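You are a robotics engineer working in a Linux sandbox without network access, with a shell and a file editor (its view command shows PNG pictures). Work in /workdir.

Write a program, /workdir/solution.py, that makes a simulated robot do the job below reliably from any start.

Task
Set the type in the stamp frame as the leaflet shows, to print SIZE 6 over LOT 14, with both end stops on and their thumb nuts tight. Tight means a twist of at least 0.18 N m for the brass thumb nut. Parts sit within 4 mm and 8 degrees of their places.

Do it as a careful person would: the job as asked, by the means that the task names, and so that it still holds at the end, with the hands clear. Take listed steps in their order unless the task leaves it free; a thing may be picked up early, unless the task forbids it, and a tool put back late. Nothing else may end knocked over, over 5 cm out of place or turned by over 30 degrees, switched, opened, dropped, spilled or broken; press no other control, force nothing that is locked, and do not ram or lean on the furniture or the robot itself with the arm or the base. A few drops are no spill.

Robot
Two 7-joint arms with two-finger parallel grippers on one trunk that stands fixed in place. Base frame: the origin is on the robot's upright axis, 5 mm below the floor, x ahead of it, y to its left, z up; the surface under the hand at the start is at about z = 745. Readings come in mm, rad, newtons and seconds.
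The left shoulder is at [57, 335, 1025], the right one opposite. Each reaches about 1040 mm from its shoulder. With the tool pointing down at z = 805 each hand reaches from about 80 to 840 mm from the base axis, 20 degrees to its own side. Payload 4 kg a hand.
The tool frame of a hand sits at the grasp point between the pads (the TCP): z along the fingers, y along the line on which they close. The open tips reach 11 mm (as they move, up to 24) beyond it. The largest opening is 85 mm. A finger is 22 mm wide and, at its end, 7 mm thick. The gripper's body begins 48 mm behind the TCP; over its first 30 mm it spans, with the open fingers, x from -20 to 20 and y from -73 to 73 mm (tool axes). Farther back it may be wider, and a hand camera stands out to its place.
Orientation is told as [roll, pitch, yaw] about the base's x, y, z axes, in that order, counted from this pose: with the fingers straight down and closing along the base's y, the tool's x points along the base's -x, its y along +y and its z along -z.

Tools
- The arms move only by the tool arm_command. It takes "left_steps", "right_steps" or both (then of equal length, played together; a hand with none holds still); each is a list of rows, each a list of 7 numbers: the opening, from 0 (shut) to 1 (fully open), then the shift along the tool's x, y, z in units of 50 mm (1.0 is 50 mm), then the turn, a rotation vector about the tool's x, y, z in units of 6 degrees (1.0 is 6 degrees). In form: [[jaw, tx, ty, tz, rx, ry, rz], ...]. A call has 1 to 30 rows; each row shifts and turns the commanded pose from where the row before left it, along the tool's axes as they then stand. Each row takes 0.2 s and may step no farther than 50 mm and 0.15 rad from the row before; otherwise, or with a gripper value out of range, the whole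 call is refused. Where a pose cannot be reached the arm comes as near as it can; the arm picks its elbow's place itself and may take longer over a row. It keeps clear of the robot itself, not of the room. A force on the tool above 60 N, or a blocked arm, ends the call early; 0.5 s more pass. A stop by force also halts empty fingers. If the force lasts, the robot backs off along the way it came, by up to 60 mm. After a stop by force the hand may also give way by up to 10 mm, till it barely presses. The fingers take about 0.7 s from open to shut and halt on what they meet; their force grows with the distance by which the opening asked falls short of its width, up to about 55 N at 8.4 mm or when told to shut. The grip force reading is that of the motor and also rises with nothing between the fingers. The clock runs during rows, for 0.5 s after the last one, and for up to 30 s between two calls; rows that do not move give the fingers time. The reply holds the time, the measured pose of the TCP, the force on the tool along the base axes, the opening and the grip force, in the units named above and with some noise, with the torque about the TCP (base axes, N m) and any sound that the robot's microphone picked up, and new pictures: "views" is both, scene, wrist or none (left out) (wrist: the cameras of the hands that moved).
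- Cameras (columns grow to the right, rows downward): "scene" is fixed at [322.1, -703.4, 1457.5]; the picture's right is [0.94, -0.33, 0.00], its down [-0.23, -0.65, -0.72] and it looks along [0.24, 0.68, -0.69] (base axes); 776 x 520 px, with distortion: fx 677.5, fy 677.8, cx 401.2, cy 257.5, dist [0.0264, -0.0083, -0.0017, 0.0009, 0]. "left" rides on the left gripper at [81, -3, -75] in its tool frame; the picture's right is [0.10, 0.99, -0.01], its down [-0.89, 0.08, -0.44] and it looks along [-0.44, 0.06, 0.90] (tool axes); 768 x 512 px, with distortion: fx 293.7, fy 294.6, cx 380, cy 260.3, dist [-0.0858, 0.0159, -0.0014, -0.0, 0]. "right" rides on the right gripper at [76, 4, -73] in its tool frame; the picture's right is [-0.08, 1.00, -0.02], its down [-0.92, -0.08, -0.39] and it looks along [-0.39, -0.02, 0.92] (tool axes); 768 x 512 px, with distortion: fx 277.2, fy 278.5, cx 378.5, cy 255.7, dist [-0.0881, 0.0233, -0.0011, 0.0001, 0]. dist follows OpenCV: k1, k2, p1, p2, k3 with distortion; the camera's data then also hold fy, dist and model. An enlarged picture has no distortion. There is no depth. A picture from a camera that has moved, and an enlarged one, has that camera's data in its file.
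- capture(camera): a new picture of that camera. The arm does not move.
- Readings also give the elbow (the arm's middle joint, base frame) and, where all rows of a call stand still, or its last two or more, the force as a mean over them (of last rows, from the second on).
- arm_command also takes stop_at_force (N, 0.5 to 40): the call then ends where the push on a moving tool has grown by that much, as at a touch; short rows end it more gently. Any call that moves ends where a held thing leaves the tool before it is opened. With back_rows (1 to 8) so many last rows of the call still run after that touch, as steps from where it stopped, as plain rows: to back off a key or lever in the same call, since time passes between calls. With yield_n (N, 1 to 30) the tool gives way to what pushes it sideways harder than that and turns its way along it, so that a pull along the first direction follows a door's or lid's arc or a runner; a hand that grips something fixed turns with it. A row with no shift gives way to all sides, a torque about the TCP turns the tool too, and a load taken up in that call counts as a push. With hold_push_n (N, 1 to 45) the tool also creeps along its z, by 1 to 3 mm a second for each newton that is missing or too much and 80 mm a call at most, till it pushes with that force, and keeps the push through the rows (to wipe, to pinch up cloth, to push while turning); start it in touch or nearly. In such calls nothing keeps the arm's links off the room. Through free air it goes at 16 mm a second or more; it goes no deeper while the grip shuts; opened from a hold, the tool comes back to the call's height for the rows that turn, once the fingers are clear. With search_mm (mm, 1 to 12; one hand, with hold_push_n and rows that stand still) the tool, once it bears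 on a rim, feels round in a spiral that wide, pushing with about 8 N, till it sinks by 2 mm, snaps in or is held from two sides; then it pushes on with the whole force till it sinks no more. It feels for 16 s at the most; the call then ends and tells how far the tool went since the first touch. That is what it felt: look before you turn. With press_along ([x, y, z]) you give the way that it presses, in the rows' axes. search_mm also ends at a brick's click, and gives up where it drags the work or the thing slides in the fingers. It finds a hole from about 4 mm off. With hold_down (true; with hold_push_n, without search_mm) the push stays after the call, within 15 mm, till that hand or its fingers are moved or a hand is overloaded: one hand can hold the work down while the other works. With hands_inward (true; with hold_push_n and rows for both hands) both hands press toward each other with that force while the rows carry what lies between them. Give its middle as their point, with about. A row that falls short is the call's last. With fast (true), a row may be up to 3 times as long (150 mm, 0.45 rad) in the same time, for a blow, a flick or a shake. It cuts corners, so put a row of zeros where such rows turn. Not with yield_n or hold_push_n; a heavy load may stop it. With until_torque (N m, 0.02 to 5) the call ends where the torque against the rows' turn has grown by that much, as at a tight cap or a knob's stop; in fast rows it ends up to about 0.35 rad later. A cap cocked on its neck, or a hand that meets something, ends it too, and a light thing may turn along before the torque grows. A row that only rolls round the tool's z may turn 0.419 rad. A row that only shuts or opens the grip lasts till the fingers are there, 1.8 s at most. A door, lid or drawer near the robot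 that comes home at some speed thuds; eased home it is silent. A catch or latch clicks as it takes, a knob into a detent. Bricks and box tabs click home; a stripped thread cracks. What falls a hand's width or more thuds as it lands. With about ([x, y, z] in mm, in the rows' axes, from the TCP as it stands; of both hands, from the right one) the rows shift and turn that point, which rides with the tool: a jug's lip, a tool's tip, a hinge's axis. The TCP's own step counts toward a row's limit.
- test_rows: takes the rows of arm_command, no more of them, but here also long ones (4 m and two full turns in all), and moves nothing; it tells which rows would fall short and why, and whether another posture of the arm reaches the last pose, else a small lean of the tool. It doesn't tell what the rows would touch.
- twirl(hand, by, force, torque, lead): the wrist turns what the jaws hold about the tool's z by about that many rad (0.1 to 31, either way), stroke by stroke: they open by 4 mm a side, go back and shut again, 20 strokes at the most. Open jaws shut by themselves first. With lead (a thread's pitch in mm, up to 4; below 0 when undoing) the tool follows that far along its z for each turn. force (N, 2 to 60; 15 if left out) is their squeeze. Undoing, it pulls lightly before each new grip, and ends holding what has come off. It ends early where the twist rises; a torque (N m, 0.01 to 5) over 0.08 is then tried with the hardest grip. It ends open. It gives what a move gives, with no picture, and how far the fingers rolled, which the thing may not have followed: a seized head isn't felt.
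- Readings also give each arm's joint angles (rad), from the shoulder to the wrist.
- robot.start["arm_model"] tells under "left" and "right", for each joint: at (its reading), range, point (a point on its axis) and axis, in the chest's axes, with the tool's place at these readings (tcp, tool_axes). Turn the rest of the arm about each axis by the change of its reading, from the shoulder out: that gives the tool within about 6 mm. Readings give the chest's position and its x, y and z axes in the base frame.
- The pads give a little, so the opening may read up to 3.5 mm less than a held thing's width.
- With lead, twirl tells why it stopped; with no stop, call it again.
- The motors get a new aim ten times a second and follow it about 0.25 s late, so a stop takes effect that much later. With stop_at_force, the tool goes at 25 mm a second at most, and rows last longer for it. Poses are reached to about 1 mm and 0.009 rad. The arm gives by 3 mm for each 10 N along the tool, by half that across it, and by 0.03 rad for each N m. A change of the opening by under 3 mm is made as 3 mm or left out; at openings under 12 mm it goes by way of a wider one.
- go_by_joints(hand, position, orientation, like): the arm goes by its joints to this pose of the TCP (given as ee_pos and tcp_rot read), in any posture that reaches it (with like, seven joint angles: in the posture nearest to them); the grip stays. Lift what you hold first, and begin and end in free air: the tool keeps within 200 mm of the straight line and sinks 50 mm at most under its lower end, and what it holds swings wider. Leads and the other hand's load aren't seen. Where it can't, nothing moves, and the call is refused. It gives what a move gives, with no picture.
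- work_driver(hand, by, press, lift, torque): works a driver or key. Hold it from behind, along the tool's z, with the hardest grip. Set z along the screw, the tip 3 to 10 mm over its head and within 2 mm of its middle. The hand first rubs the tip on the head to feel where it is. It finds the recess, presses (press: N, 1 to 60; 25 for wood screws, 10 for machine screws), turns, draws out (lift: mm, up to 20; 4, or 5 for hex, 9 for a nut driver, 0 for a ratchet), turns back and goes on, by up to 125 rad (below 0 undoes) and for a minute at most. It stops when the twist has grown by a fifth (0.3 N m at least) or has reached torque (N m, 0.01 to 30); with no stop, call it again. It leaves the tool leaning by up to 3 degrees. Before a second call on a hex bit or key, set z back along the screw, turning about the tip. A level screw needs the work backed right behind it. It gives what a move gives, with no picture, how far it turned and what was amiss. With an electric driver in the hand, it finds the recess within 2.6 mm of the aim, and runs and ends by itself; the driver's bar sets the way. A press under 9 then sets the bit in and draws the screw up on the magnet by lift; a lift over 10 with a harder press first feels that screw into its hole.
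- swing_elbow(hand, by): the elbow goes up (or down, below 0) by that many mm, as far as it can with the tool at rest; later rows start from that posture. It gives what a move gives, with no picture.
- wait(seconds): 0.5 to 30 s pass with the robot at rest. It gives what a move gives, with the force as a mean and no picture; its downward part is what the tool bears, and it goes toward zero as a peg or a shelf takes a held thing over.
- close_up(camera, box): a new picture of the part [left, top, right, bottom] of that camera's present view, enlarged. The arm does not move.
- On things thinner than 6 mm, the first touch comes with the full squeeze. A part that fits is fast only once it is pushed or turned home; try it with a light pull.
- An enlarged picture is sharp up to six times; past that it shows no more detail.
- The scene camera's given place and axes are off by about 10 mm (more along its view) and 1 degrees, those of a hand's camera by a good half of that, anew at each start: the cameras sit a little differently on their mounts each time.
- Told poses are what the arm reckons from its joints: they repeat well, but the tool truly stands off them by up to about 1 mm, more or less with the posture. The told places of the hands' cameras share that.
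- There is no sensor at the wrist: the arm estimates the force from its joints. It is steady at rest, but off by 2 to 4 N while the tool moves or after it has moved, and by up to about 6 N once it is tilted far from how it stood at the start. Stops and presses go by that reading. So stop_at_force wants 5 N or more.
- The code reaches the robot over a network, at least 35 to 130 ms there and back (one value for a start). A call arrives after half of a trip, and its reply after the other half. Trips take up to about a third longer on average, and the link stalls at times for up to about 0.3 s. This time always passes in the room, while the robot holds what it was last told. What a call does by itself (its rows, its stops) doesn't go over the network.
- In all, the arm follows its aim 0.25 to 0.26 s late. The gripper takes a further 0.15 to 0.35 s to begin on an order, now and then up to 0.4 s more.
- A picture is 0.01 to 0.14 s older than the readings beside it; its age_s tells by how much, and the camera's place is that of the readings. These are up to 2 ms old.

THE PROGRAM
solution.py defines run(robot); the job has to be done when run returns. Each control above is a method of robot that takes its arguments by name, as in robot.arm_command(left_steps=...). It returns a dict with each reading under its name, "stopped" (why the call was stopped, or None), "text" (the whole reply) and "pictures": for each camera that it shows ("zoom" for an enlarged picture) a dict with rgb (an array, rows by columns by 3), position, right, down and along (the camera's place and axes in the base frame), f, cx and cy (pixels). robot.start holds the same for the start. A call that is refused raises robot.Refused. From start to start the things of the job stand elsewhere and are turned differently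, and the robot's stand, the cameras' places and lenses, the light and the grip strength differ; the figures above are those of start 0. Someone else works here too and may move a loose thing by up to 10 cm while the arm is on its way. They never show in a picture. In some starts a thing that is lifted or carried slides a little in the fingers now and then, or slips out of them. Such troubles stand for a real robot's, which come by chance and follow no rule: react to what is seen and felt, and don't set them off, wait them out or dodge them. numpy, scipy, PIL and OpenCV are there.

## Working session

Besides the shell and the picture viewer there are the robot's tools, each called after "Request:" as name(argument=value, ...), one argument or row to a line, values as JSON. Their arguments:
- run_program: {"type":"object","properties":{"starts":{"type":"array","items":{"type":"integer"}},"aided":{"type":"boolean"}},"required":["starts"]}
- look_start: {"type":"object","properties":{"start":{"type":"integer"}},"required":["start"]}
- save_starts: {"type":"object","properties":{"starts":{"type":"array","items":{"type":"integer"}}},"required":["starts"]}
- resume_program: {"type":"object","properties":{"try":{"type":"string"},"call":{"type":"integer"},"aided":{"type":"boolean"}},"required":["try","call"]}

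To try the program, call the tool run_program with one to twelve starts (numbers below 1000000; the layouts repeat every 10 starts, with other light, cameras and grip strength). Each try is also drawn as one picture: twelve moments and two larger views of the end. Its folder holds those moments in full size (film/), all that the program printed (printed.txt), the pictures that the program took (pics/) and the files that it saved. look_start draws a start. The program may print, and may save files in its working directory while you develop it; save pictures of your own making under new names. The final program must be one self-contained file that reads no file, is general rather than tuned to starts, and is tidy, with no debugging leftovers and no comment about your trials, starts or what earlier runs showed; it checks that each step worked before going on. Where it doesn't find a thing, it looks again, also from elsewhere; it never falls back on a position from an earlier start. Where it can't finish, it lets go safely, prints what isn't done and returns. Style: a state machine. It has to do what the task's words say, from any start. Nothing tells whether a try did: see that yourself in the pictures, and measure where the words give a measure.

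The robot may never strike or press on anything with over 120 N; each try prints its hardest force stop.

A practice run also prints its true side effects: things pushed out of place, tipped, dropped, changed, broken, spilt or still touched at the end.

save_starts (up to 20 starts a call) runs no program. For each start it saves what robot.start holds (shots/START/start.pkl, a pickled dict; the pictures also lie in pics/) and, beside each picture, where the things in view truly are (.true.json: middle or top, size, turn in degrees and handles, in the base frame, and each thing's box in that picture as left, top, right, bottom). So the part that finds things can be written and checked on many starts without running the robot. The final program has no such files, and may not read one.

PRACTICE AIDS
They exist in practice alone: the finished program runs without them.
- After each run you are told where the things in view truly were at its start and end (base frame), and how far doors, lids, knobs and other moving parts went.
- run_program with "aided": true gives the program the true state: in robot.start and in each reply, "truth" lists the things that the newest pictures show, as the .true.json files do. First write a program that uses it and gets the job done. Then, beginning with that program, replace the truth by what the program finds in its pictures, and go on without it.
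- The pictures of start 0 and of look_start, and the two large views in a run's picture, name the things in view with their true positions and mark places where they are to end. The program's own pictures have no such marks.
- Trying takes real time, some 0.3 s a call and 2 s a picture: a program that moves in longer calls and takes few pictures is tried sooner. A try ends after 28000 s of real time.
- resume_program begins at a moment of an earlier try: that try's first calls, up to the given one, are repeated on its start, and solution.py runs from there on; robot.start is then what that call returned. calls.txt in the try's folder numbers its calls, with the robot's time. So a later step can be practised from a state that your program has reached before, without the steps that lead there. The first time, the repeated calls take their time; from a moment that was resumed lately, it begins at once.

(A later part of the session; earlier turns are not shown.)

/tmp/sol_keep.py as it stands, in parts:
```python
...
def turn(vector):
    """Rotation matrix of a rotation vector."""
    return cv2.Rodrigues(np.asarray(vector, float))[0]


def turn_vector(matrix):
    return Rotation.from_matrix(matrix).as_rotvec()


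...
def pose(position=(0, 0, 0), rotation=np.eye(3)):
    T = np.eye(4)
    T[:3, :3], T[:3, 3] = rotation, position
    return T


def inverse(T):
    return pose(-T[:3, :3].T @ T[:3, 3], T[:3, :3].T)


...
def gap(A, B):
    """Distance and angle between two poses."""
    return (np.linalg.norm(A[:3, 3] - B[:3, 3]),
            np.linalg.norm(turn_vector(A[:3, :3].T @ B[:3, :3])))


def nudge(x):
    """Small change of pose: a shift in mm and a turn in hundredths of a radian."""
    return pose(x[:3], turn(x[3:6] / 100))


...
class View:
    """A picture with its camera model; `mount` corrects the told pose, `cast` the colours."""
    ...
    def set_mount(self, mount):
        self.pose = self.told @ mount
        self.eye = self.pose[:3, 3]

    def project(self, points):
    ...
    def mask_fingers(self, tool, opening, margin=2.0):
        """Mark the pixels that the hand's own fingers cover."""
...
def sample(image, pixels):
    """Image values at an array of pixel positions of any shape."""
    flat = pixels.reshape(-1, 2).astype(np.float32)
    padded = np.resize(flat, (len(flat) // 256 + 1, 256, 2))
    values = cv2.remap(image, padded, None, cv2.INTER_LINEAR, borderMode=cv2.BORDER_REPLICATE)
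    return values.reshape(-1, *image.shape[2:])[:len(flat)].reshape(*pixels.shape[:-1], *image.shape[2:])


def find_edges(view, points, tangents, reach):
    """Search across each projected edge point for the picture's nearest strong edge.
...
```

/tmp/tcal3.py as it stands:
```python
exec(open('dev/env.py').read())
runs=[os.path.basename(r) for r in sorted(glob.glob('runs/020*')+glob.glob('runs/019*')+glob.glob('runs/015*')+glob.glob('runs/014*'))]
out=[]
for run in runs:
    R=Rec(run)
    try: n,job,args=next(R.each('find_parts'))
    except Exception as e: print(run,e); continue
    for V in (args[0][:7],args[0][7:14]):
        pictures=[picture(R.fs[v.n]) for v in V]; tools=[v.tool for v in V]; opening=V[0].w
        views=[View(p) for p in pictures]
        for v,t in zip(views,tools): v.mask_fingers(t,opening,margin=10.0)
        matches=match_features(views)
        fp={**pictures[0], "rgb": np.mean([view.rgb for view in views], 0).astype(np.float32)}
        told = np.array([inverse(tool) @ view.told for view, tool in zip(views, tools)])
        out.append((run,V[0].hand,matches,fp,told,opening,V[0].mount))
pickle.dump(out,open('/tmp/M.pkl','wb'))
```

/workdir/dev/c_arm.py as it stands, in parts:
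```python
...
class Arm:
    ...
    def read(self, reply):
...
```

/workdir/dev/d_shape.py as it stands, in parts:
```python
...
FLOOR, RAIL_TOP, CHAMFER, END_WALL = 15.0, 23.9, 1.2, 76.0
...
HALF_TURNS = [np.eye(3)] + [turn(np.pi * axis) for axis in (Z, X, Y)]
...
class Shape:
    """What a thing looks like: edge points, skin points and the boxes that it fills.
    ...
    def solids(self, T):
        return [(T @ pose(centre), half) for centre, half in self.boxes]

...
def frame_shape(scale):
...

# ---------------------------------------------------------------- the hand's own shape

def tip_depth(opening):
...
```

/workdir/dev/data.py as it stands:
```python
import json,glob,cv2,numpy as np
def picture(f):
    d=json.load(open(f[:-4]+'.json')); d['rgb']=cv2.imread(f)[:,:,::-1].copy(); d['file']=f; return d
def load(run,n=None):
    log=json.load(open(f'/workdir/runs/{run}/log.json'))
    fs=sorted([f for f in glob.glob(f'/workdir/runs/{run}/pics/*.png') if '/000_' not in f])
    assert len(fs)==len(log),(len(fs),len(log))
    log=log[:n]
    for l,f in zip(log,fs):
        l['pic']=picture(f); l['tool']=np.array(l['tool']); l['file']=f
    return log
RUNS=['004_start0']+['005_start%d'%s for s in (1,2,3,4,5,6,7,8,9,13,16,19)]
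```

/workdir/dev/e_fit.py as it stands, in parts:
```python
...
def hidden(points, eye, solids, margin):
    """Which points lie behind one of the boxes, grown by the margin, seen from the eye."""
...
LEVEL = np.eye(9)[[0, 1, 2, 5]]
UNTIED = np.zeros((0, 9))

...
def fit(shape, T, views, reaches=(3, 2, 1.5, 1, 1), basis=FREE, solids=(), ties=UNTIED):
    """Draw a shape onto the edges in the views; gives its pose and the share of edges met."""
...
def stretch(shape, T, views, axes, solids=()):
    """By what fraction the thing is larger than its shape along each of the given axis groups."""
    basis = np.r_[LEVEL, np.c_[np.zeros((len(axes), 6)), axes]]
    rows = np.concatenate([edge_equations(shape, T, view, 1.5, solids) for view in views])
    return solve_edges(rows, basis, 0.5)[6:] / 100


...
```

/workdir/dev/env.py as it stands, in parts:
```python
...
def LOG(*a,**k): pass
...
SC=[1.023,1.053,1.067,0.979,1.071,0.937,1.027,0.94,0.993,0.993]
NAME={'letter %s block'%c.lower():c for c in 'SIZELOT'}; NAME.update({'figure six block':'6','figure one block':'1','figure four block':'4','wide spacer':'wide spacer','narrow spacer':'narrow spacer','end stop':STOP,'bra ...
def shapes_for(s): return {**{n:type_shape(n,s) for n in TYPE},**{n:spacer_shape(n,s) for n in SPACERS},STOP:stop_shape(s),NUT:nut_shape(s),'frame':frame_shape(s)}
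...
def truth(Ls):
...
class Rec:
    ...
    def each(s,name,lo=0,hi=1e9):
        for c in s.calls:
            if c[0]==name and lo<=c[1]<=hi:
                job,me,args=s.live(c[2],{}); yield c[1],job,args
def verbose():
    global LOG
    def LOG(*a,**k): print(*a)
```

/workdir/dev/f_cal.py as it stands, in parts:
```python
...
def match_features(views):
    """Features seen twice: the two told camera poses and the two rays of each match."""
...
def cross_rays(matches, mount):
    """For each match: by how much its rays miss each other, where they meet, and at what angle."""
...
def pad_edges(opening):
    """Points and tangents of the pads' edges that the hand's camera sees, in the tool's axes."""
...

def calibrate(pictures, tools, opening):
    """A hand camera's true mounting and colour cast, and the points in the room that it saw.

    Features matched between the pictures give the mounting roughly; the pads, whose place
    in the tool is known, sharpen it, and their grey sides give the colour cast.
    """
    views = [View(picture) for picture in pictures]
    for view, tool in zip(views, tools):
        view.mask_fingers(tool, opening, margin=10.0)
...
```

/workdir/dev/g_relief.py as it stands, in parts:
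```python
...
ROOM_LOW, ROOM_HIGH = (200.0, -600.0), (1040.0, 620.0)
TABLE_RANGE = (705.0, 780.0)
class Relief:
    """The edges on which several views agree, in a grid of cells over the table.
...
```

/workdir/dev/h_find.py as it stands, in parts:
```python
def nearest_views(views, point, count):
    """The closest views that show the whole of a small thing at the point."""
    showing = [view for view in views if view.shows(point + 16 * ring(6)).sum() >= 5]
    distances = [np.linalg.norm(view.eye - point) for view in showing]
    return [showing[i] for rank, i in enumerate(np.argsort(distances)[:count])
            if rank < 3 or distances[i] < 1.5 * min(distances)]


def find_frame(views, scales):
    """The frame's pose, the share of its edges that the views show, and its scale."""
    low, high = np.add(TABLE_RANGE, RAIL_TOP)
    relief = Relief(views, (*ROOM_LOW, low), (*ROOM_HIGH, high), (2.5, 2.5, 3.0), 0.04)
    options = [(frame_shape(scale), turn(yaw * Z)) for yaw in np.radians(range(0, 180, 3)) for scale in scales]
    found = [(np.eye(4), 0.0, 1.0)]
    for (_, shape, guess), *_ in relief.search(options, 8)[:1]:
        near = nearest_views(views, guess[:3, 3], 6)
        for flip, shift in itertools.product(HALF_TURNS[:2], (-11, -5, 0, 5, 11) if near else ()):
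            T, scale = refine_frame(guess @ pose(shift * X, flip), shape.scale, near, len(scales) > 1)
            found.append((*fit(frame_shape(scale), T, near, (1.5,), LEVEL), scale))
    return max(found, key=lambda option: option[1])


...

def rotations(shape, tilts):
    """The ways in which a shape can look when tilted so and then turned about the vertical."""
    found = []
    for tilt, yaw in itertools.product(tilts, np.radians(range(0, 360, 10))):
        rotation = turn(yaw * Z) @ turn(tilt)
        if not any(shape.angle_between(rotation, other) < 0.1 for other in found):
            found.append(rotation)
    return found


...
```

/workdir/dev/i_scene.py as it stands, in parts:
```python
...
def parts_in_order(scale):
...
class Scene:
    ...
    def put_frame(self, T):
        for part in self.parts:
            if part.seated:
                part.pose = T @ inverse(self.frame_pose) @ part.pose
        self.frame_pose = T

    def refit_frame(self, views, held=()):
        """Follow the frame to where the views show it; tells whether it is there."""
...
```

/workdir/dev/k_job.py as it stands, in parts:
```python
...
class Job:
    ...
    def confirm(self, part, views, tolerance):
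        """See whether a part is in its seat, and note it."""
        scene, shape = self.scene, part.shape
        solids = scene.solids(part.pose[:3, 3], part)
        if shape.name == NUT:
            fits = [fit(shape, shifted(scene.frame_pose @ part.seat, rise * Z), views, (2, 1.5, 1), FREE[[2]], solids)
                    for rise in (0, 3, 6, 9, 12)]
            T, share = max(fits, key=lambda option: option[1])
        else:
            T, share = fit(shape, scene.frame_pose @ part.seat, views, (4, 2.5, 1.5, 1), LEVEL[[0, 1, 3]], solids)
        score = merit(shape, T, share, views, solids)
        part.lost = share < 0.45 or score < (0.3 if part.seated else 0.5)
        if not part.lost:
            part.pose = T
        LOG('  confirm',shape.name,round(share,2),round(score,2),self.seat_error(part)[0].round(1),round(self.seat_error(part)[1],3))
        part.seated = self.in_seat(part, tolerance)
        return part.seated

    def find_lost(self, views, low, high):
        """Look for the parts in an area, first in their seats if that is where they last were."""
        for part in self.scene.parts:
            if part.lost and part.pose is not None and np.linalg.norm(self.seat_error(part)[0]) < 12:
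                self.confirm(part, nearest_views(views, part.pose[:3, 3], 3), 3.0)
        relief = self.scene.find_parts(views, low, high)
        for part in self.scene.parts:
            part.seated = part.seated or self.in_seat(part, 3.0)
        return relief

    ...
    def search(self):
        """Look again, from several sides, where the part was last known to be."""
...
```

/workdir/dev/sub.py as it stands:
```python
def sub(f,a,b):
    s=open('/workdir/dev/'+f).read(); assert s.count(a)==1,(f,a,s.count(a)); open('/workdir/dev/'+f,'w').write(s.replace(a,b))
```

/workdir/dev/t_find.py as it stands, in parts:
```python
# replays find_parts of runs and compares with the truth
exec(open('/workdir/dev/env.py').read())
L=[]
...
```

```bash
cd /workdir && sed -i 's/V\[0\].mount))/inverse(V[0].told)@V[0].pose))/' /tmp/tcal3.py && python /tmp/tcal3.py && timeout 500 python /tmp/tcal4.py
```

```text
014_start1 l   0.2  |  -6.0 0.74 13.0 |  -0.0 0.99 10.9 |   0.0 0.99 10.9 |   0.0 0.99 10.9 |   0.0 0.99 10.9 |  -0.0 0.99 10.9 |  -0.0 0.99 10.9
014_start1 r   1.1  |  -6.4 0.83 14.6 |  -6.4 0.83 14.6 |   0.0 0.99 12.1 |  -0.0 0.99 12.1 |   0.0 0.99 12.1 |   0.0 0.99 12.1 |   0.0 0.99 12.1
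014_start2 l  -1.2  | -14.2 0.64 18.4 |  -9.1 0.76 16.5 |  -5.1 0.81 15.2 |   0.0 0.99 14.5 |   0.0 0.99 14.5 |  -0.0 0.99 14.5 |   7.0 0.69 16.5
014_start2 r   1.0  |  -6.0 0.70 13.5 |   0.0 0.99 11.0 |   0.0 0.99 11.0 |  -0.0 0.99 11.0 |   0.0 0.99 11.0 |  -0.0 0.99 11.0 |   0.0 0.99 11.0
014_start3 l   0.6  | -11.3 0.72 17.0 |   0.0 0.99 12.3 |   0.0 0.99 12.3 |  -0.0 0.99 12.3 |  -0.0 0.99 12.3 |  -0.0 0.99 12.3 |   0.0 0.99 12.3
014_start3 r  -3.3  | -14.9 0.53 14.7 | -15.0 0.54 14.7 |   0.0 0.97 14.2 |  -0.0 0.97 14.2 |  -0.0 0.97 14.2 |  -0.0 0.97 14.2 |  -0.0 0.97 14.2
014_start4 l  -0.2  |  -9.5 0.71 14.8 |  -6.1 0.74 13.8 |  -0.0 0.91 12.6 |  -0.0 0.91 12.6 |  -0.0 0.91 12.6 |  -0.0 0.91 12.6 |   0.0 0.91 12.6
014_start4 r  -0.2  |  -7.2 0.72 16.6 |  -3.5 0.77 15.7 |  -0.0 0.99 15.2 |   0.0 0.99 15.2 |  -0.0 0.99 15.2 |  -0.0 0.99 15.2 |   5.3 0.73 16.8
015_start0 l   0.5  |  -8.6 0.75 17.2 |  -8.6 0.75 17.2 |   0.0 0.99 15.1 |   0.0 0.99 15.1 |  -0.0 0.99 15.1 |  -0.0 0.99 15.1 |   5.7 0.68 16.5
015_start0 r  -1.1  | -13.2 0.63 18.5 | -13.2 0.63 18.5 |  -0.0 0.99 15.4 |  -0.0 0.99 15.4 |  -0.0 0.99 15.4 |   0.0 0.99 15.4 |   0.0 0.99 15.4
015_start4 l  -1.4  | -12.4 0.64 16.2 | -11.4 0.68 15.8 |  -0.0 0.91 13.3 |   0.0 0.91 13.3 |   0.0 0.91 13.3 |  -0.0 0.91 13.3 |  -0.0 0.91 13.3
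015_start4 r   1.4  |  -4.7 0.76 16.0 |   0.0 0.99 14.8 |   0.0 0.99 14.8 |  -0.0 0.99 14.8 |  -0.0 0.99 14.8 |  11.2 0.68 18.2 |  11.2 0.68 18.2
015_start5 l  -0.4  |  -8.3 0.73 14.1 |  -7.9 0.73 13.9 |  -0.0 1.00 10.8 |  -0.0 1.00 10.8 |   0.0 1.00 10.8 |   0.0 1.00 10.8 |   0.0 1.00 10.8
015_start5 r  -0.9  |  -8.2 0.71 14.9 |  -7.6 0.71 14.6 |  -0.0 0.99 12.8 |   0.0 0.99 12.8 |  -0.0 0.99 12.8 |  -0.0 0.99 12.8 |  10.2 0.62 16.1
015_start6 l   0.4  |  -9.6 0.69 14.1 |  -0.0 0.99 11.7 |  -0.0 0.99 11.7 |   0.0 0.99 11.7 |  -0.0 0.99 11.7 |  -0.0 0.99 11.7 |  -0.0 0.99 11.7
015_start6 r  -1.0  | -13.7 0.61 19.0 |  -4.5 0.77 16.6 |   0.0 0.99 15.6 |   0.0 0.99 15.6 |   0.0 0.99 15.6 |   0.0 0.99 15.6 |  -0.0 0.99 15.6
015_start7 l  -1.5  |  -5.7 0.79 13.1 |  -5.7 0.81 13.1 |   0.0 0.98 13.0 |   0.0 0.98 13.0 |   0.0 0.98 13.0 |   0.0 0.98 13.0 |  -0.0 0.98 13.0
015_start7 r  -0.7  |  -9.2 0.73 15.9 |  -9.2 0.73 15.9 |   0.0 0.99 13.8 |   0.0 0.99 13.8 |  -0.0 0.99 13.8 |   0.0 0.99 13.8 |   0.0 0.99 13.8
015_start8 l  -1.8  | -16.1 0.59 15.5 | -14.6 0.66 15.2 |   0.0 0.98 13.4 |  -0.0 0.98 13.4 |  -0.0 0.98 13.4 |  -0.0 0.98 13.4 |   0.0 0.98 13.4
015_start8 r   0.8  | -12.1 0.62 19.6 |   0.0 0.99 13.7 |  -0.0 0.99 13.7 |   0.0 0.99 13.7 |   0.0 0.99 13.7 |   0.0 0.99 13.7 |   0.0 0.99 13.7
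015_start9 l   0.1  |  -7.3 0.76 16.5 |  -7.3 0.76 16.5 |   0.0 0.99 13.8 |  -0.0 0.99 13.8 |   0.0 0.99 13.8 |  -0.0 0.99 13.8 |   5.1 0.75 15.0
015_start9 r  -0.1  | -16.1 0.61 20.6 |  -7.2 0.80 15.7 |  -0.0 0.97 11.5 |  -0.0 0.97 11.5 |   0.0 0.97 11.5 |  -0.0 0.97 11.5 |  -0.0 0.97 11.5
019_start21 l  -0.5  | -12.7 0.68 15.6 |  -8.8 0.72 14.2 |  -0.0 0.96 12.0 |  -0.0 0.96 12.0 |  -0.0 0.96 12.0 |  -0.0 0.96 12.0 |   6.1 0.64 14.1
019_start21 r   4.4  |  -6.6 0.84 17.8 |  -0.0 0.99 15.3 |   0.0 0.99 15.3 |   0.0 0.99 15.3 |  -0.0 0.99 15.3 |  -0.0 0.99 15.3 |   8.6 0.65 15.4
019_start22 l   1.8  | -14.1 0.63 18.4 |   0.0 0.98 13.9 |   0.0 0.98 13.9 |  -0.0 0.98 13.9 |   0.0 0.98 13.9 |   0.0 0.98 13.9 |   4.4 0.75 14.3
019_start22 r  -1.8  | -11.9 0.61 15.0 |   0.0 0.97 12.9 |   0.0 0.97 12.9 |  -0.0 0.97 12.9 |  -0.0 0.97 12.9 |  -0.0 0.97 12.9 |  -0.0 0.97 12.9
019_start23 l  -0.5  | -15.3 0.61 16.1 |  -5.8 0.84 13.1 |   0.0 0.99 12.6 |  -0.0 0.99 12.6 |   0.0 0.99 12.6 |   0.0 0.99 12.6 |   0.0 0.99 12.6
019_start23 r  -1.5  | -16.7 0.49 19.1 |  -9.0 0.67 17.3 |  -0.0 0.99 17.4 |  -0.0 0.99 17.4 |  -0.0 0.99 17.4 |  -0.0 0.99 17.4 |  -0.0 0.99 17.4
019_start25 l  -0.6  | -10.6 0.76 16.0 | -10.5 0.76 16.0 |   0.0 0.99 13.8 |   0.0 0.99 13.8 |  -0.0 0.99 13.8 |   0.0 0.99 13.8 |   0.0 0.99 13.8
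019_start25 r  -0.8  | -12.0 0.65 16.3 | -11.6 0.67 16.3 |   0.0 0.99 14.0 |   0.0 0.99 14.0 |   0.0 0.99 14.0 |   0.0 0.99 14.0 |   0.0 0.99 14.0
019_start29 l  -0.4  | -14.0 0.55 16.6 |   0.0 0.97 12.0 |   0.0 0.97 12.0 |   0.0 0.97 12.0 |   0.0 0.97 12.0 |   0.0 0.97 12.0 |  -0.0 0.97 12.0
019_start29 r  -1.3  | -16.0 0.63 18.0 |  -6.0 0.75 14.9 |   0.0 0.99 14.3 |   0.0 0.99 14.3 |   0.0 0.99 14.3 |   0.0 0.99 14.3 |   0.0 0.99 14.3
020_start30 l  -2.6  | -16.6 0.55 20.3 | -13.0 0.63 19.7 |  -7.0 0.75 18.8 |   0.0 0.98 19.5 |   0.0 0.98 19.5 |  -0.0 0.98 19.5 |   0.0 0.98 19.5
020_start30 r   0.2  |  -8.0 0.75 14.5 |   0.0 0.98 11.0 |   0.0 0.98 11.0 |   0.0 0.98 11.0 |   0.0 0.98 11.0 |   0.0 0.98 11.0 |   0.0 0.98 11.0
020_start31 l   0.7  |  -5.8 0.80 13.2 |  -5.7 0.79 13.2 |  -0.0 0.99 11.6 |   0.0 0.99 11.6 |   0.0 0.99 11.6 |  -0.0 0.99 11.6 |  12.1 0.69 15.7
020_start31 r   0.4  | -12.5 0.71 18.2 |   0.0 0.99 15.3 |   0.0 0.99 15.3 |  -0.0 0.99 15.3 |   0.0 0.99 15.3 |   0.0 0.99 15.3 |   0.0 0.99 15.3
020_start32 l   1.0  |  -7.3 0.72 18.0 |  -5.0 0.81 17.0 |   0.0 0.99 16.0 |  -0.0 0.99 16.0 |   0.0 0.99 16.0 |   0.0 0.99 16.0 |   8.2 0.69 18.8
020_start32 r   2.9  |  -9.7 0.77 16.1 |  -4.6 0.77 14.9 |  -0.0 0.97 14.2 |   0.0 0.97 14.2 |  -0.0 0.97 14.2 |  -0.0 0.97 14.2 |   7.4 0.64 15.1
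020_start33 l  -2.6  | -11.3 0.72 16.3 | -11.3 0.72 16.3 |  -2.1 0.85 14.4 |   0.0 0.99 14.7 |   0.0 0.99 14.7 |  -0.0 0.99 14.7 |   8.0 0.70 18.2
020_start33 r   2.0  |  -8.1 0.70 13.5 |  -0.0 0.99 10.2 |  -0.0 0.99 10.2 |   0.0 0.99 10.2 |  -0.0 0.99 10.2 |  -0.0 0.99 10.2 |   0.0 0.99 10.2
020_start34 l  -1.1  | -10.5 0.74 15.4 |  -4.0 0.82 12.9 |  -0.0 0.99 12.3 |  -0.0 0.99 12.3 |  -0.0 0.99 12.3 |  -0.0 0.99 12.3 |  -0.0 0.99 12.3
020_start34 r   1.3  |  -8.8 0.71 21.4 |  -8.4 0.73 21.3 |  -0.0 0.99 17.3 |  -0.0 0.99 17.3 |  -0.0 0.99 17.3 |   0.0 0.99 17.3 |   0.0 0.99 17.3
020_start35 l  -0.0  |  -6.9 0.76 15.0 |  -6.7 0.76 14.9 |   0.0 0.99 12.8 |   0.0 0.99 12.8 |   0.0 0.99 12.8 |  -0.0 0.99 12.8 |   9.9 0.69 16.5
020_start35 r  -0.0  | -12.6 0.62 16.1 |   0.0 0.99 12.0 |   0.0 0.99 12.0 |   0.0 0.99 12.0 |  -0.0 0.99 12.0 |  -0.0 0.99 12.0 |   4.4 0.76 13.0
020_start36 l   1.5  | -14.2 0.54 16.3 |  -4.8 0.67 15.4 |  -2.2 0.73 15.2 |  -0.0 0.72 15.2 |   9.3 0.98 16.6 |   9.3 0.98 16.6 |   9.3 0.98 16.6
020_start36 r  -2.5  | -12.8 0.64 21.8 |  -8.1 0.73 18.8 |  -6.8 0.75 17.9 |  -0.0 0.98 17.1 |   0.0 0.98 17.1 |  -0.0 0.98 17.1 |   0.0 0.98 17.1
020_start37 l   0.8  | -11.4 0.65 17.0 |  -0.0 0.99 12.4 |  -0.0 0.99 12.4 |  -0.0 0.99 12.4 |  -0.0 0.99 12.4 |   0.0 0.99 12.4 |   5.5 0.70 14.7
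020_start37 r   0.1  | -18.8 0.55 22.5 |  -6.3 0.78 16.6 |  -0.0 0.99 12.7 |   0.0 0.99 12.7 |  -0.0 0.99 12.7 |  -0.0 0.99 12.7 |   0.0 0.99 12.7
020_start38 l  -1.2  | -10.2 0.70 14.1 |  -7.1 0.76 13.6 |  -0.0 0.98 13.9 |  -0.0 0.98 13.9 |   0.0 0.98 13.9 |   0.0 0.98 13.9 |  -0.0 0.98 13.9
020_start38 r  -1.7  | -12.4 0.62 17.7 | -12.4 0.62 17.7 |  -0.0 0.99 14.6 |   0.0 0.99 14.6 |   0.0 0.99 14.6 |  -0.0 0.99 14.6 |   6.9 0.72 17.4
020_start39 l   1.7  | -13.3 0.68 18.8 |  -0.0 0.99 13.4 |  -0.0 0.99 13.4 |  -0.0 0.99 13.4 |   0.0 0.99 13.4 |   0.0 0.99 13.4 |  10.1 0.63 15.4
020_start39 r   2.1  |  -9.5 0.70 20.4 |   0.0 0.99 15.6 |   0.0 0.99 15.6 |  -0.0 0.99 15.6 |   0.0 0.99 15.6 |   0.0 0.99 15.6 |   0.0 0.99 15.6
```

```bash
cd /workdir && for s in 30 31 32 33 34 35 38 39; do echo == $s; sh dev/short.sh 020_start$s | grep -E "SEARCH|FRAME|CONF|REFIT|HELD|short|STAGE|stopped|SURVEY.*[a-z]{3,} p.*NONE" | sed -E 's/ z[0-9.-]+//g; s/ tw\([^)]*\)//g' | cut -c1-190; done
```

```text
== 30
142 #14 S R T 2.1 32.68  short2.5 CONF S 0.94 1.04 [-1.4 0.1 -0.] 0.007
172 #21 I R T 4.2 32.68  HELD 0.94 0.94 [0.1 0.1 -1.7] [0.003 0.005 -0.002]
237 #42 wide spacer L STAGE 5.9 24.51 
354 #82 narrow spacer L STAGE 5.7 13.99  HELD 0.79 0.79 [-0.6 0.5 1.4] [-0.095 0.017 -0.035]
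== 31
177 #14 S R STAGE 4.2 21.07 
309 #54 6 L T 1.7 33.71  short3.3
== 32
250 #35 E L T 1.7 34.32  REFIT E 0.25 0.0 [737.7 264.9 751.4] [-0.9 0.6 0.] 0.043
256 #37 SEARCH E pool [1,0.99,[704,360,752],1.0,E,0.97,[660,311,752],1.0,E,0.3
280 #44 SEARCH E pool [1,0.96,[703,360,752],1.0,E,0.83,[649,327,750],-0.0,E,0.
315 #49 E L STAGE 8.0 34.32 
347 #56 SEARCH E pool [L,0.99,[506,322,744],1.0,E,0.97,[410,333,744],1.0,wide,
387 #68 wide spacer L T 1.0 34.32  w-0.42 HELD 0.77 0.77 [-1.2 -0.6 0.] [0.065 0.033 0.045] HELD 0.82 0.82 [-0. 0. 1.6] [-0.004 0.003 -0.003]
425 #82 L L T 1.1 34.32  short4.2 short3.4
454 #93 INSPECT L CONF I 0.59 0.93 [-0.2 -0.5 0.] 0.033 CONF E 0.54 0.96 [0.7 0.1 0.] 0.016
463 #97 O R T 1.1 34.32  w-0.42 CONF O 0.92 0.97 [1.3 0.6 0.] 0.001
487 #104 T L STAGE 4.7 23.81 
529 #116 narrow spacer R T 5.1 34.32  w-0.42 HELD 0.82 0.82 [-1. 0.2 1.9] [-0.033 0.008 -0.021]
576 #130 4 R STAGE 7.4 29.27  w-1.57 HELD 0.88 0.88 [-0.8 -0.5 -0.1] [0.18 0.017 0.003]
1219 #194 INSPECT thumb nut CONF I 0.59 0.84 [0.3 0.2 0.] 0.002 CONF thumb nut 0.57 0.89 [-0. 0. -1.] 0.0 CONF thumb nut 0.58 0.89 [-0. 0. -0.9] 0.0
 280 #44   mv l 3 [655.7 315.6 836.8] err [-0.  -0.6  0. ] 0.003 F [0.7 0.1 0.3] w 0.0  {'stopped': 'stopped in row 3 (left hand): the held thing left the tool
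 347 #56   mv l 18 [523.4  24.7 836.8] err [-100.7  263.9    0.6] 2.048 F [-0.9  1.1  0.1] w 0.0  {'stopped': 'stopped in row 3 (left hand): the held thing left the tool
 441 #88   mv l 4 [443.9  62.8 779.2] err [ 0.7 -0.2  4.9] 0.005 F [-0.5  0.7  1. ] w 34.3 {'stop_at_force': 8.0} {'stopped': "stopped in row 4 (left hand): the force on the tool changed by 
 450 #92   mv l 4 [444.9  62.4 780.6] err [-0.6 -0.   3.7] 0.011 F [-0.1  0.3  3. ] w 33.9 {'stop_at_force': 8.0} {'stopped': "stopped in row 4 (left hand): the force on the tool changed by 
== 33
168 #21 I L STAGE 5.7 10.81  HELD 0.82 0.82 [-0.3 -1.9 0.7] [0.044 -0.004 0.039]
226 #40 E L T 1.8 31.45  REFIT E 0.26 0.0 [599. 346.4 761.1] [-0.9 -1.6 0.] 0.117
233 #42 SEARCH E pool [6,1.01,[632,240,761],1.0,E,0.96,[561,309,761],1.0,T,0.9
277 #54 wide spacer L STAGE 3.3 23.59 
337 #73 L L T 4.8 31.45  HELD 0.88 0.88 [1.1 -0.9 -1.6] [0.052 -0.003 0.043] HELD 0.8 0.8 [0.5 -0.4 -0.2] [0.111 -0. 0.096] short3.5
361 #80 O L T 1.0 31.45  HELD 0.92 0.92 [0.3 0.3 1.6] [-0.003 -0.002 0.008]
406 #94 narrow spacer R STAGE 6.8 13.47  HELD 0.83 0.83 [0.2 -1.1 -0.6] [-0.066 -0.008 0.017]
424 #99 narrow spacer R T 2.4 31.45  HELD 0.8 0.8 [-0.8 -0.3 -0.3] [0.057 -0.001 0.033] HELD 0.81 0.81 [-0.8 0.2 1.6] [0.053 0.006 0.039]
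445 #106 1 L T 3.4 31.45  short2.1
471 #113 4 R STAGE 5.6 27.08  w-0.98 HELD 0.85 0.85 [-0.2 1.6 -0.9] [0.028 0.003 0.03]
492 #118 4 R T 1.1 31.45  HELD 0.9 0.9 [0.2 0.1 1.8] [0.005 0.003 -0.003]
524 #129 end stop L T 1.3 31.45  way-0.0 HELD 0.94 0.94 [-0.1 -0.1 1.9] [-0.006 0. 0.004]
548 #137 end stop L T 1.0 31.45  way-0.001 HELD 0.91 0.91 [-0.2 -0.1 1.7] [0. -0. 0.009]
== 34
231 #42 wide spacer L T 1.1 34.35  HELD 0.83 0.83 [-0.3 0.6 1.8] [0.002 0.006 0.005]
253 #49 6 R STAGE 5.3 34.35 
363 #82 narrow spacer R STAGE 4.2 14.71 
401 #94 1 L T 1.8 34.35  HELD 0.96 0.96 [-0. 0.2 1.9] [-0.002 -0.004 -0.007]
453 #112 end stop L T 1.0 34.35  way-0.0 short8.2
487 #124 INSPECT end stop CONF end stop 0.71 0.89 [1.4 -0.5 0.] 0.004
990 #164 INSPECT thumb nut CONF end stop 0.69 0.86 [1.4 -0.6 0.] 0.001
 474 #119   mv l 11 [542.5 106.8 784.4] err [ 1.3 -0.5  8.2] 0.007 F [-0.3  0.5  3.1] w 34.3 {'stop_at_force': 8.0} {'stopped': "stopped in row 11 (left hand): the force on the tool changed 
 544 #143   mv r 3 [542.9 106.8 805.4] err [0.7 1.4 1.6] 0.006 F [-1.4  1.5  1. ] w 26.5 {'stop_at_force': 8.0} {'stopped': "stopped in row 3 (right hand): the force on the tool changed by a
== 35
104 #14 S L T 2.0 30.05  REFIT S 0.29 0.0 [673.7 7.4 747.9] [-0.2 0.2 0.] 0.019
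121 #16 SEARCH S pool [S,0.99,[634,-80,748],1.0,L,0.97,[780,-36,748],1.0,thum,
284 #63 L L STAGE 5.3 15.97  HELD 0.88 0.88 [-0.4 1.1 0.2] [-0.098 -0.016 -0.07]
388 #96 1 L STAGE 5.2 13.62 
502 #135 thumb nut R T 2.2 22.82  way[0.95 0.73] 1.0 REFIT thumb nut 0.75 0.66 [739.4 -83. 743.4] [0. -0.1 0.] 0.0
== 38
218 #21 I L STAGE 6.5 10.98 
300 #47 wide spacer L T 2.5 31.94  w-0.44 HELD 0.87 0.87 [-0.1 1.6 -0.1] [-0.024 0.012 0.]
344 #61 L L T 1.1 31.94  short2.5
365 #68 O L T 1.1 31.94  w-0.44 short3.9 CONF O 0.83 1.02 [-1.4 -0.4 -0.] 0.013
387 #75 T L T 1.7 31.94  w-0.44 short2.8
408 #82 narrow spacer R STAGE 5.6 13.67  HELD 0.87 0.87 [-0.8 0.5 2.3] [-0.038 -0. 0.025]
446 #94 1 L STAGE 4.4 14.47  REFIT 1 0.83 1.02 [783.5 182.5 748.5] [-0.4 2.3 0.] 0.004
483 #106 4 R T 1.9 31.94  w-0.44 short2.1
507 #113 INSPECT 4 CONF I 0.58 0.91 [-0.5 0.6 -0.] 0.016
544 #125 end stop R STAGE 4.3 31.14  way0.018
573 #134 thumb nut R T 2.9 24.25  way[0.87 0.74] 1.0 REFIT thumb nut 0.74 0.68 [663.1 -203.1 752.] [-0.1 -0. 0.] 0.0 w-1.35 CONF thumb nut 0.58 0.9 [-0. -0. 3.6] 0.0
811 #148 thumb nut L T 1.2 24.25  REFIT thumb nut 0.73 0.61 [581.4 438.2 750.3] [-2.3 -0.5 0.] 0.0 way[0.95 0.7] 1.0 w0.55 short5.2
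1073 #166 INSPECT thumb nut CONF E 0.56 0.71 [0.2 0.4 -0.] 0.016 CONF wide spacer 0.56 0.89 [-0.5 -0.3 0.] 0.023 CONF 6 0.57 0.74 [0.3 0.4 -0.] 0.016 CONF L 0.57 0.91 [0.5 0.2 -0.] 0.027 CON
 382 #74   mv l 4 [560.5  91.4 787.9] err [-0.1 -0.9  2.5] 0.003 F [0.5 0.6 1.7] w 31.5 {'stop_at_force': 8.0} {'stopped': "stopped in row 4 (left hand): the force on the tool changed by as 
 829 #155   mv l 3 [526.5 184.5 807.4] err [0.2 0.8 5.6] 0.008 F [ 0.8 -0.2  0.6] w 24.8 {'stop_at_force': 8.0} {'stopped': "stopped in row 3 (left hand): the force on the tool changed by as
== 39
250 #42 wide spacer L STAGE 6.6 31.82 
415 #96 4 R T 1.2 31.82  HELD 0.89 0.89 [0.1 2.1 3.4] [0.003 0.01 0.007]
474 #115 end stop L T 1.0 31.82  way0.001 HELD 0.9 0.9 [-0.3 0.2 3.3] [-0.008 0.003 -0.006]
497 #123 thumb nut L T 0.8 24.16  way[0.97 0.69] 1.0 w0.64 HELD 0.63 0.63 [0.3 0.2 -0.6] [-0.006 -0.514 -0.] REFIT thumb nut 0.69 0.9 [469. -90.1 739.4] [3.3 -0.2 0.] 0.0
729 #144 thumb nut L T 1.2 24.16  REFIT thumb nut 0.74 0.16 [741. 232.5 743.2] [-0.5 -0.1 0.] 0.0
732 #145 SEARCH thumb nut pool [thum,0.9,[741,233,745],1.0,thum,0.31,[894,98,736],1.0,t
```

```bash
cd /workdir && python - <<'E'
exec(open('/workdir/dev/sub.py').read())
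s=open('dev/f_cal.py').read()
i=s.index('def calibrate(')
s=s[:i]+'''def rough_mounting(matches):
    """The change of the mounting that makes the rays of most matches meet, and those matches."""
    misses, points, _ = cross_rays(matches, np.eye(4))
    likely = (abs(misses) < 30) & (abs(points - (650, 0, 880)) < (500, 800, 200)).all(1)
    matches, x = [column[likely] for column in matches], np.zeros(6)
    for tolerance in (4, 1.5, 0.5):
        x = optimize.least_squares(lambda x: cross_rays(matches, nudge(x))[0], x, loss="cauchy", f_scale=tolerance).x
    misses = cross_rays(matches, nudge(x))[0]
    return x, [column[abs(misses) < 2] for column in matches]


def fine_mounting(x, matches, fingers, opening):
    """Draw the pads onto their edges in the view of the fingers; gives the mounting and the share of edges met."""
    edges, tangents = pad_edges(opening)

    def pad_misses(x):
        fingers.set_mount(nudge(x))
        return ((fingers.project(edges) - found) * normals).sum(1)

    def residuals(x):
        misses = cross_rays(matches, nudge(x))[0]
        return np.r_[10 * misses / np.sqrt(len(misses) * (1 + (misses / 0.7) ** 2)), 2 * strengths * pad_misses(x)]

    for reach in (3, 2, 1.5, 1, 1):
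        fingers.set_mount(nudge(x))
        found, normals, strengths = find_edges(fingers, edges, tangents, reach)
        x = optimize.least_squares(residuals, x, loss="cauchy", f_scale=reach / 2).x
    return nudge(x), np.mean(strengths / (1 + (pad_misses(x) / 0.4) ** 2))


def calibrate(pictures, tools, opening):
    """A hand camera's true mounting and colour cast, and the points in the room that it saw.

    Features matched between the pictures give the mounting roughly; the pads, whose place
    in the tool is known, sharpen it, and their grey sides give the colour cast.
    """
    views = [View(picture) for picture in pictures]
    for view, tool in zip(views, tools):
        view.mask_fingers(tool, opening, margin=10.0)
    x, matches = rough_mounting(match_features(views))
    fingers = View({**pictures[0], "rgb": np.mean([view.rgb for view in views], 0)})
    told = np.array([inverse(tool) @ view.told for view, tool in zip(views, tools)])
    fingers.told = pose(told[:, :3, 3].mean(0), Rotation.from_matrix(told[:, :3, :3]).mean().as_matrix())
    along_tool = np.r_[fingers.told[2, :3], 0, 0, 0]  # the features tell least about this direction
    options = [fine_mounting(x + shift * along_tool, matches, fingers, opening) for shift in range(-12, 17, 4)]
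    LOG('cal',np.round([o[1] for o in options],2))
    mount = max(options, key=lambda option: option[1])[0]
    fingers.set_mount(mount)
    grey = [(11, side * (opening / 2 + 4.2), z) for side in (1, -1) for z in range(-20, 0)]
    cast = np.median(sample(fingers.tone, fingers.project(grey)), 0)
    misses, points, angles = cross_rays(matches, mount)
    return mount, cast - cast[1], points[(abs(misses) < 1) & (angles > 0.2)]


'''
open('dev/f_cal.py','w').write(s)

sub('d_shape.py','''# ---------------------------------------------------------------- the hand's own shape
''','''def filled(frame, fittings):
    """One shape for the frame and the things in it, given as (shape, place in the frame)."""
    whole = Shape(frame.name, frame.material, frame.half / frame.scale, frame.symmetries, frame.scale)
    for shape, place in [(frame, 0 * Z), *fittings]:
        whole.edges = np.r_[whole.edges, np.c_[shape.edges[:, :3] + place, shape.edges[:, 3:]]]
        whole.boxes += [(centre + place, half) for centre, half in shape.boxes]
    whole.edges = whole.edges[~hidden(whole.edges[:, :3] + 4 * Z, 5000 * Z, whole.solids(np.eye(4)), 0.5)]
    return whole


# ---------------------------------------------------------------- the hand's own shape
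''')
s=open('dev/h_find.py').read()
i=s.index('def find_frame('); j=s.index('def rotations(')
s=s[:i]+'''def find_frame(views):
    """The empty frame's pose, the share of its edges that the views show, and its scale."""
    low, high = np.add(TABLE_RANGE, RAIL_TOP)
    relief = Relief(views, (*ROOM_LOW, low), (*ROOM_HIGH, high), (2.5, 2.5, 3.0), 0.04)
    options = [(frame_shape(scale), turn(yaw * Z)) for yaw in np.radians(range(0, 180, 3)) for scale in (0.94, 1, 1.06)]
    found = [(np.eye(4), 0.0, 1.0)]
    for (_, shape, guess), *_ in relief.search(options, 8)[:1]:
        near = nearest_views(views, guess[:3, 3], 6)
        for flip, shift in itertools.product(HALF_TURNS[:2], (-11, -5, 0, 5, 11) if near else ()):
            T, scale = guess @ pose(shift * X, flip), shape.scale
            for reaches in ((5, 3), (2,), (1.5,)):
                T, _ = fit(frame_shape(scale), T, near, reaches, LEVEL)
                scale *= 1 + stretch(frame_shape(scale), T, near, [(1, 1, 1)])[0]
            found.append((*fit(frame_shape(scale), T, near, (1.5,), LEVEL), scale))
    return max(found, key=lambda option: option[1])


def find_moved(shape, views, table):
    """Where a large thing now stands on the table, and the share of its edges that the views show."""
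    relief = Relief(views, (*ROOM_LOW, table + 10), (*ROOM_HIGH, table + 55), (2.0, 2.0, 2.5), 0.06)
    found = [(np.eye(4), 0.0)]
    for ranking in relief.search([(shape, turn(yaw * Z)) for yaw in np.radians(range(0, 360, 2))], 8)[:2]:
        guess = pose((*ranking[0][2][:2, 3], table), ranking[0][2][:3, :3])
        near = nearest_views(views, guess[:3, 3], 6)
        found += [fit(shape, guess @ pose(shift * X, flip), near, (5, 3, 2, 1.5, 1.5), ON_TABLE)
                  for flip in HALF_TURNS[:2] for shift in (-7, 0, 7)]
    return max(found, key=lambda option: option[1])


'''+s[j:]
open('dev/h_find.py','w').write(s)
sub('e_fit.py','''UNTIED = np''','''ON_TABLE = np.eye(9)[[0, 1, 5]]
UNTIED = np''')
sub('k_job.py','LEVEL[[0, 1, 3]]','ON_TABLE')
E
cat > /tmp/t.py <<'E'
exec(open('dev/env.py').read())
verbose()
for run,lo,hi in (('020_start37',14,175),('020_start38',14,14),('019_start21',217,217),('020_start32',14,14)):
  R=Rec(run)
  for n,job,args in R.each('find_parts',lo,hi):
    views=args[0]; sc=job.scene
    if len(views)<14: continue
    t=time.time()
    sh=filled(sc.frame,[(p.shape,p.seat[:3,3]) for p in sc.parts if p.seated])
    T,share=find_moved(sh,views,sc.table)
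    tr=[t for i in range(n-14,n) for t in R.truth[i] if t['name']=='stamp frame'][0]
    print(run,n,len(sh.edges),len(sc.frame.edges),T[:3,3],np.degrees(turn_vector(T[:3,:3])),share,tr['centre'],tr['yaw'],time.time()-t)
    sc.put_frame(T); sc.refit_frame(nearest_views(views,T[:3,3],6))
E
python /tmp/t.py
```

```text
020_start37 14 338 482 [550.39  63.05 737.48] [  0.     0.   -86.17] 0.6264996764385488 [551.0, 63.0, 761.0] -86.0 4.067037105560303
  frame 0.64 [550.4  63.  737.5] [ 0.1 -0.  -0. ] 0.0
020_start37 153 1514 482 [519.27  90.6  738.43] [  -0.     -0.   -126.15] 0.5810729041405147 [520.0, 91.0, 761.0] -126.0 8.014249801635742
  frame 0.63 [519.7  91.  738.7] [0.4 0.4 0.3] 0.003
020_start37 173 1578 482 [519.46  90.61 738.43] [  -0.     -0.   -126.21] 0.5885083755728452 [520.0, 91.0, 761.0] -126.0 8.208520650863647
  frame 0.64 [519.8  91.1 738.4] [0.4 0.4 0. ] 0.001
020_start38 14 338 482 [578.27 136.74 737.43] [  0.   0. -73.] 0.5030112258741422 [578.0, 139.0, 763.0] -73.0 3.9849853515625
  frame 0.52 [578.3 136.8 737. ] [ 0.   0.1 -0.4] 0.0
019_start21 217 330 482 [544.21 -19.14 744.69] [  0.     0.   -89.97] 0.68760455360858 [544.0, -19.0, 770.0] -90.0 3.9428389072418213
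  frame 0.66 [544.3 -19.2 744.7] [ 0.  -0.1  0. ] 0.0
020_start32 14 330 482 [519.49  59.13 731.95] [  -0.     -0.   -157.14] 0.5775981967079827 [519.0, 59.0, 759.0] -157.0 4.160181283950806
  frame 0.57 [519.5  59.1 732. ] [ 0. -0.  0.] 0.001
```

```bash
cd /workdir && ls runs/020_start38 runs/020_start38/film; grep "  frame" runs/020_start38/log.txt | awk '{print $2,$4,$5,$6,$7,$8}' | head -40 | paste - - - -; cat > dev/t_end.py <<'E'
exec(open('dev/env.py').read())
for run in sys.argv[1:]:
    R=Rec(run); N=max(R.truth); s=SC[int(run[-1])]
    tr=truth([{'truth':R.truth[i]} for i in range(N,N-4,-1)])
    F=[T for n,T,_ in tr if n=='frame'][0]; o=''
    for p in parts_in_order(s):
        c=[inverse(F)@T for n,T,_ in tr if n==p.shape.name]
        T=min(c,key=lambda T:gap(T,p.seat)[0]); e=(T-p.seat)[:3,3]
        o+=' %s(%.1f %.1f)'%(p.shape.name[:2],*e[:2]) if abs(e[1])<30 else ' -'
    print(run,o)
E
python dev/t_end.py 020_start3{0,1,2,3,4,5,8,9}
```

```text
runs/020_start38:
calls.txt
film
film.png
log.txt
pics
printed.txt
rec.pkl
solution.py

runs/020_start38/film:
00_0s.png
01_25s.png
02_91s.png
03_118s.png
04_150s.png
05_194s.png
06_269s.png
07_338s.png
08_424s.png
09_525s.png
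10_868s.png
11_1050s.png
#18 0.72 [577.8 138.3 737.7] [-0.5	#20 0.75 [577.8 138.3 737.8] [	#21 0.69 [577.8 138.2 737.7] [-0.1	#30 0.73 [578. 138.3 737.3] [
#32 0.77 [578. 138.3 738. ]	#33 0.71 [577.8 138.4 737.4] [-0.3	#37 0.72 [577.5 139.2 738.2] [-0.2	#39 0.79 [577.7 139.2 738.5] [
#40 0.69 [577.3 139.5 738. ]	#44 0.8 [577.3 138.2 737.6] [	#46 0.82 [577.4 138.5 738.2] [0.1	#47 0.78 [577.6 138.1 737.7] [
#51 0.82 [577.2 138.1 737.7] [-0.4	#53 0.82 [577.4 138.3 738.2] [0.2	#54 0.79 [577.2 138.1 738.2] [-0.2	#58 0.82 [577.7 137.7 738.1] [
#60 0.89 [578. 137.3 738.5] [	#61 0.81 [577.4 137.8 737.9] [-0.6	#65 0.62 [578.3 138. 737.3] [	#67 0.64 [577.4 138.8 736.3] [-0.9
#68 0.65 [578.1 138. 737.4] [	#72 0.7 [578. 137.8 737.5] [-0.2	#74 0.68 [577.8 138.4 735.8] [-0.2	#75 0.69 [578.1 138. 737.5] [
#79 0.78 [578. 137.9 737.7] [-0.1	#81 0.69 [577.7 138.6 737.4] [-0.4	#82 0.75 [578.2 138. 737.7] [	#91 0.8 [578.3 138.2 738.1] [0.2
#93 0.8 [578.7 138.2 738. ]	#94 0.81 [578.5 138.2 737.9] [-0.2	#103 0.79 [578. 137.8 737.7] [-0.5	#105 0.79 [577.9 138.1 738.1] [-0.1
#106 0.77 [578. 138. 737.7] [	#110 0.8 [578. 139.7 738.3] [0.1	#112 0.83 [578.2 138.7 738.7] [	#113 0.77 [578. 139.4 738.1] [-0.3
#117 0.62 [577.7 136.8 738.5] [-0.2	#122 0.82 [577.1 137.1 738.7] [-0.6	#124 0.81 [577.4 136.7 739.1] [	#125 0.8 [577.7 136.8 738.7] [
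020_start30  S(0.2 -1.2) I(0.0 -0.4) Z(0.6 -0.5) E(0.0 -0.4) wi(0.7 -0.3) 6(0.8 -0.1) L(-0.7 -0.9) O(0.4 -0.8) T(0.0 -0.5) na(0.4 -0.6) 1(-0.2 0.2) 4(-0.3 0.3) en(-0.0 0.5) en(-0.3 0.9) - th(-0.4 -0.1)
020_start31  S(-0.6 -0.2) I(-0.3 0.2) Z(-1.2 -0.4) E(-1.2 -0.1) wi(-0.8 -0.9) 6(-1.1 -0.8) L(0.1 0.1) O(-0.2 0.3) T(0.2 0.4) na(0.1 -0.2) 1(-0.1 0.2) 4(-0.5 -0.5) en(-1.0 -0.9) en(-0.7 -0.6) th(-1.0 -0.9) -
020_start32  S(-0.8 0.4) I(-0.8 -0.2) Z(-0.6 0.5) E(-0.3 -0.3) wi(-0.5 -0.4) 6(-0.1 0.3) L(-0.1 0.4) O(0.1 0.3) T(-0.2 0.5) na(0.2 -0.3) 1(0.0 -0.3) 4(0.2 -0.3) en(-1.6 -0.9) en(-1.1 -0.1) - th(-0.2 -0.5)
020_start33  S(0.4 -1.1) I(0.5 -1.2) Z(0.4 -0.3) E(0.8 0.1) wi(0.4 -0.3) 6(0.2 -0.5) L(0.6 -1.0) O(0.6 -0.4) T(0.1 -0.5) na(0.5 -0.4) 1(0.2 -0.7) 4(0.2 -0.4) en(1.0 -0.1) en(-0.5 -0.7) - th(-0.4 0.3)
020_start34  S(-0.4 0.5) I(0.2 0.7) Z(-0.4 0.7) E(-0.1 0.6) wi(-0.4 0.4) 6(-0.2 1.1) L(0.5 1.0) O(0.6 0.8) T(0.4 0.4) na(0.6 0.4) 1(-0.3 0.6) 4(0.5 0.5) en(0.5 -0.5) en(-0.1 0.8) - th(-0.1 -0.2)
020_start35  S(0.9 0.3) I(0.7 -0.2) Z(0.6 0.2) E(0.1 -0.5) wi(-0.2 0.6) 6(0.4 -0.3) L(-0.1 -0.3) O(0.4 -0.2) T(-0.3 0.2) na(0.4 0.2) 1(-0.3 0.2) 4(-0.4 0.0) en(1.1 0.4) en(-0.3 1.0) - th(0.2 0.1)
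020_start38  S(-0.2 -0.3) I(-0.6 0.1) Z(-0.6 -0.4) E(-0.7 0.5) wi(-0.8 0.7) 6(0.1 0.4) L(-0.5 0.2) O(-0.6 -0.5) T(-1.0 -0.2) na(-0.2 -0.3) 1(0.2 0.4) 4(-0.7 0.3) en(0.6 0.2) en(-0.4 0.5) - th(-0.4 0.5)
020_start39  S(-0.4 1.0) I(-0.0 0.5) Z(-0.9 1.1) E(-0.1 0.7) wi(-0.1 0.5) 6(-0.7 0.3) L(-0.0 0.4) O(0.3 0.2) T(0.3 1.0) na(0.1 0.6) 1(0.1 1.1) 4(-0.5 0.8) en(-0.4 0.3) en(0.5 -0.2) - th(-0.5 -0.1)
```

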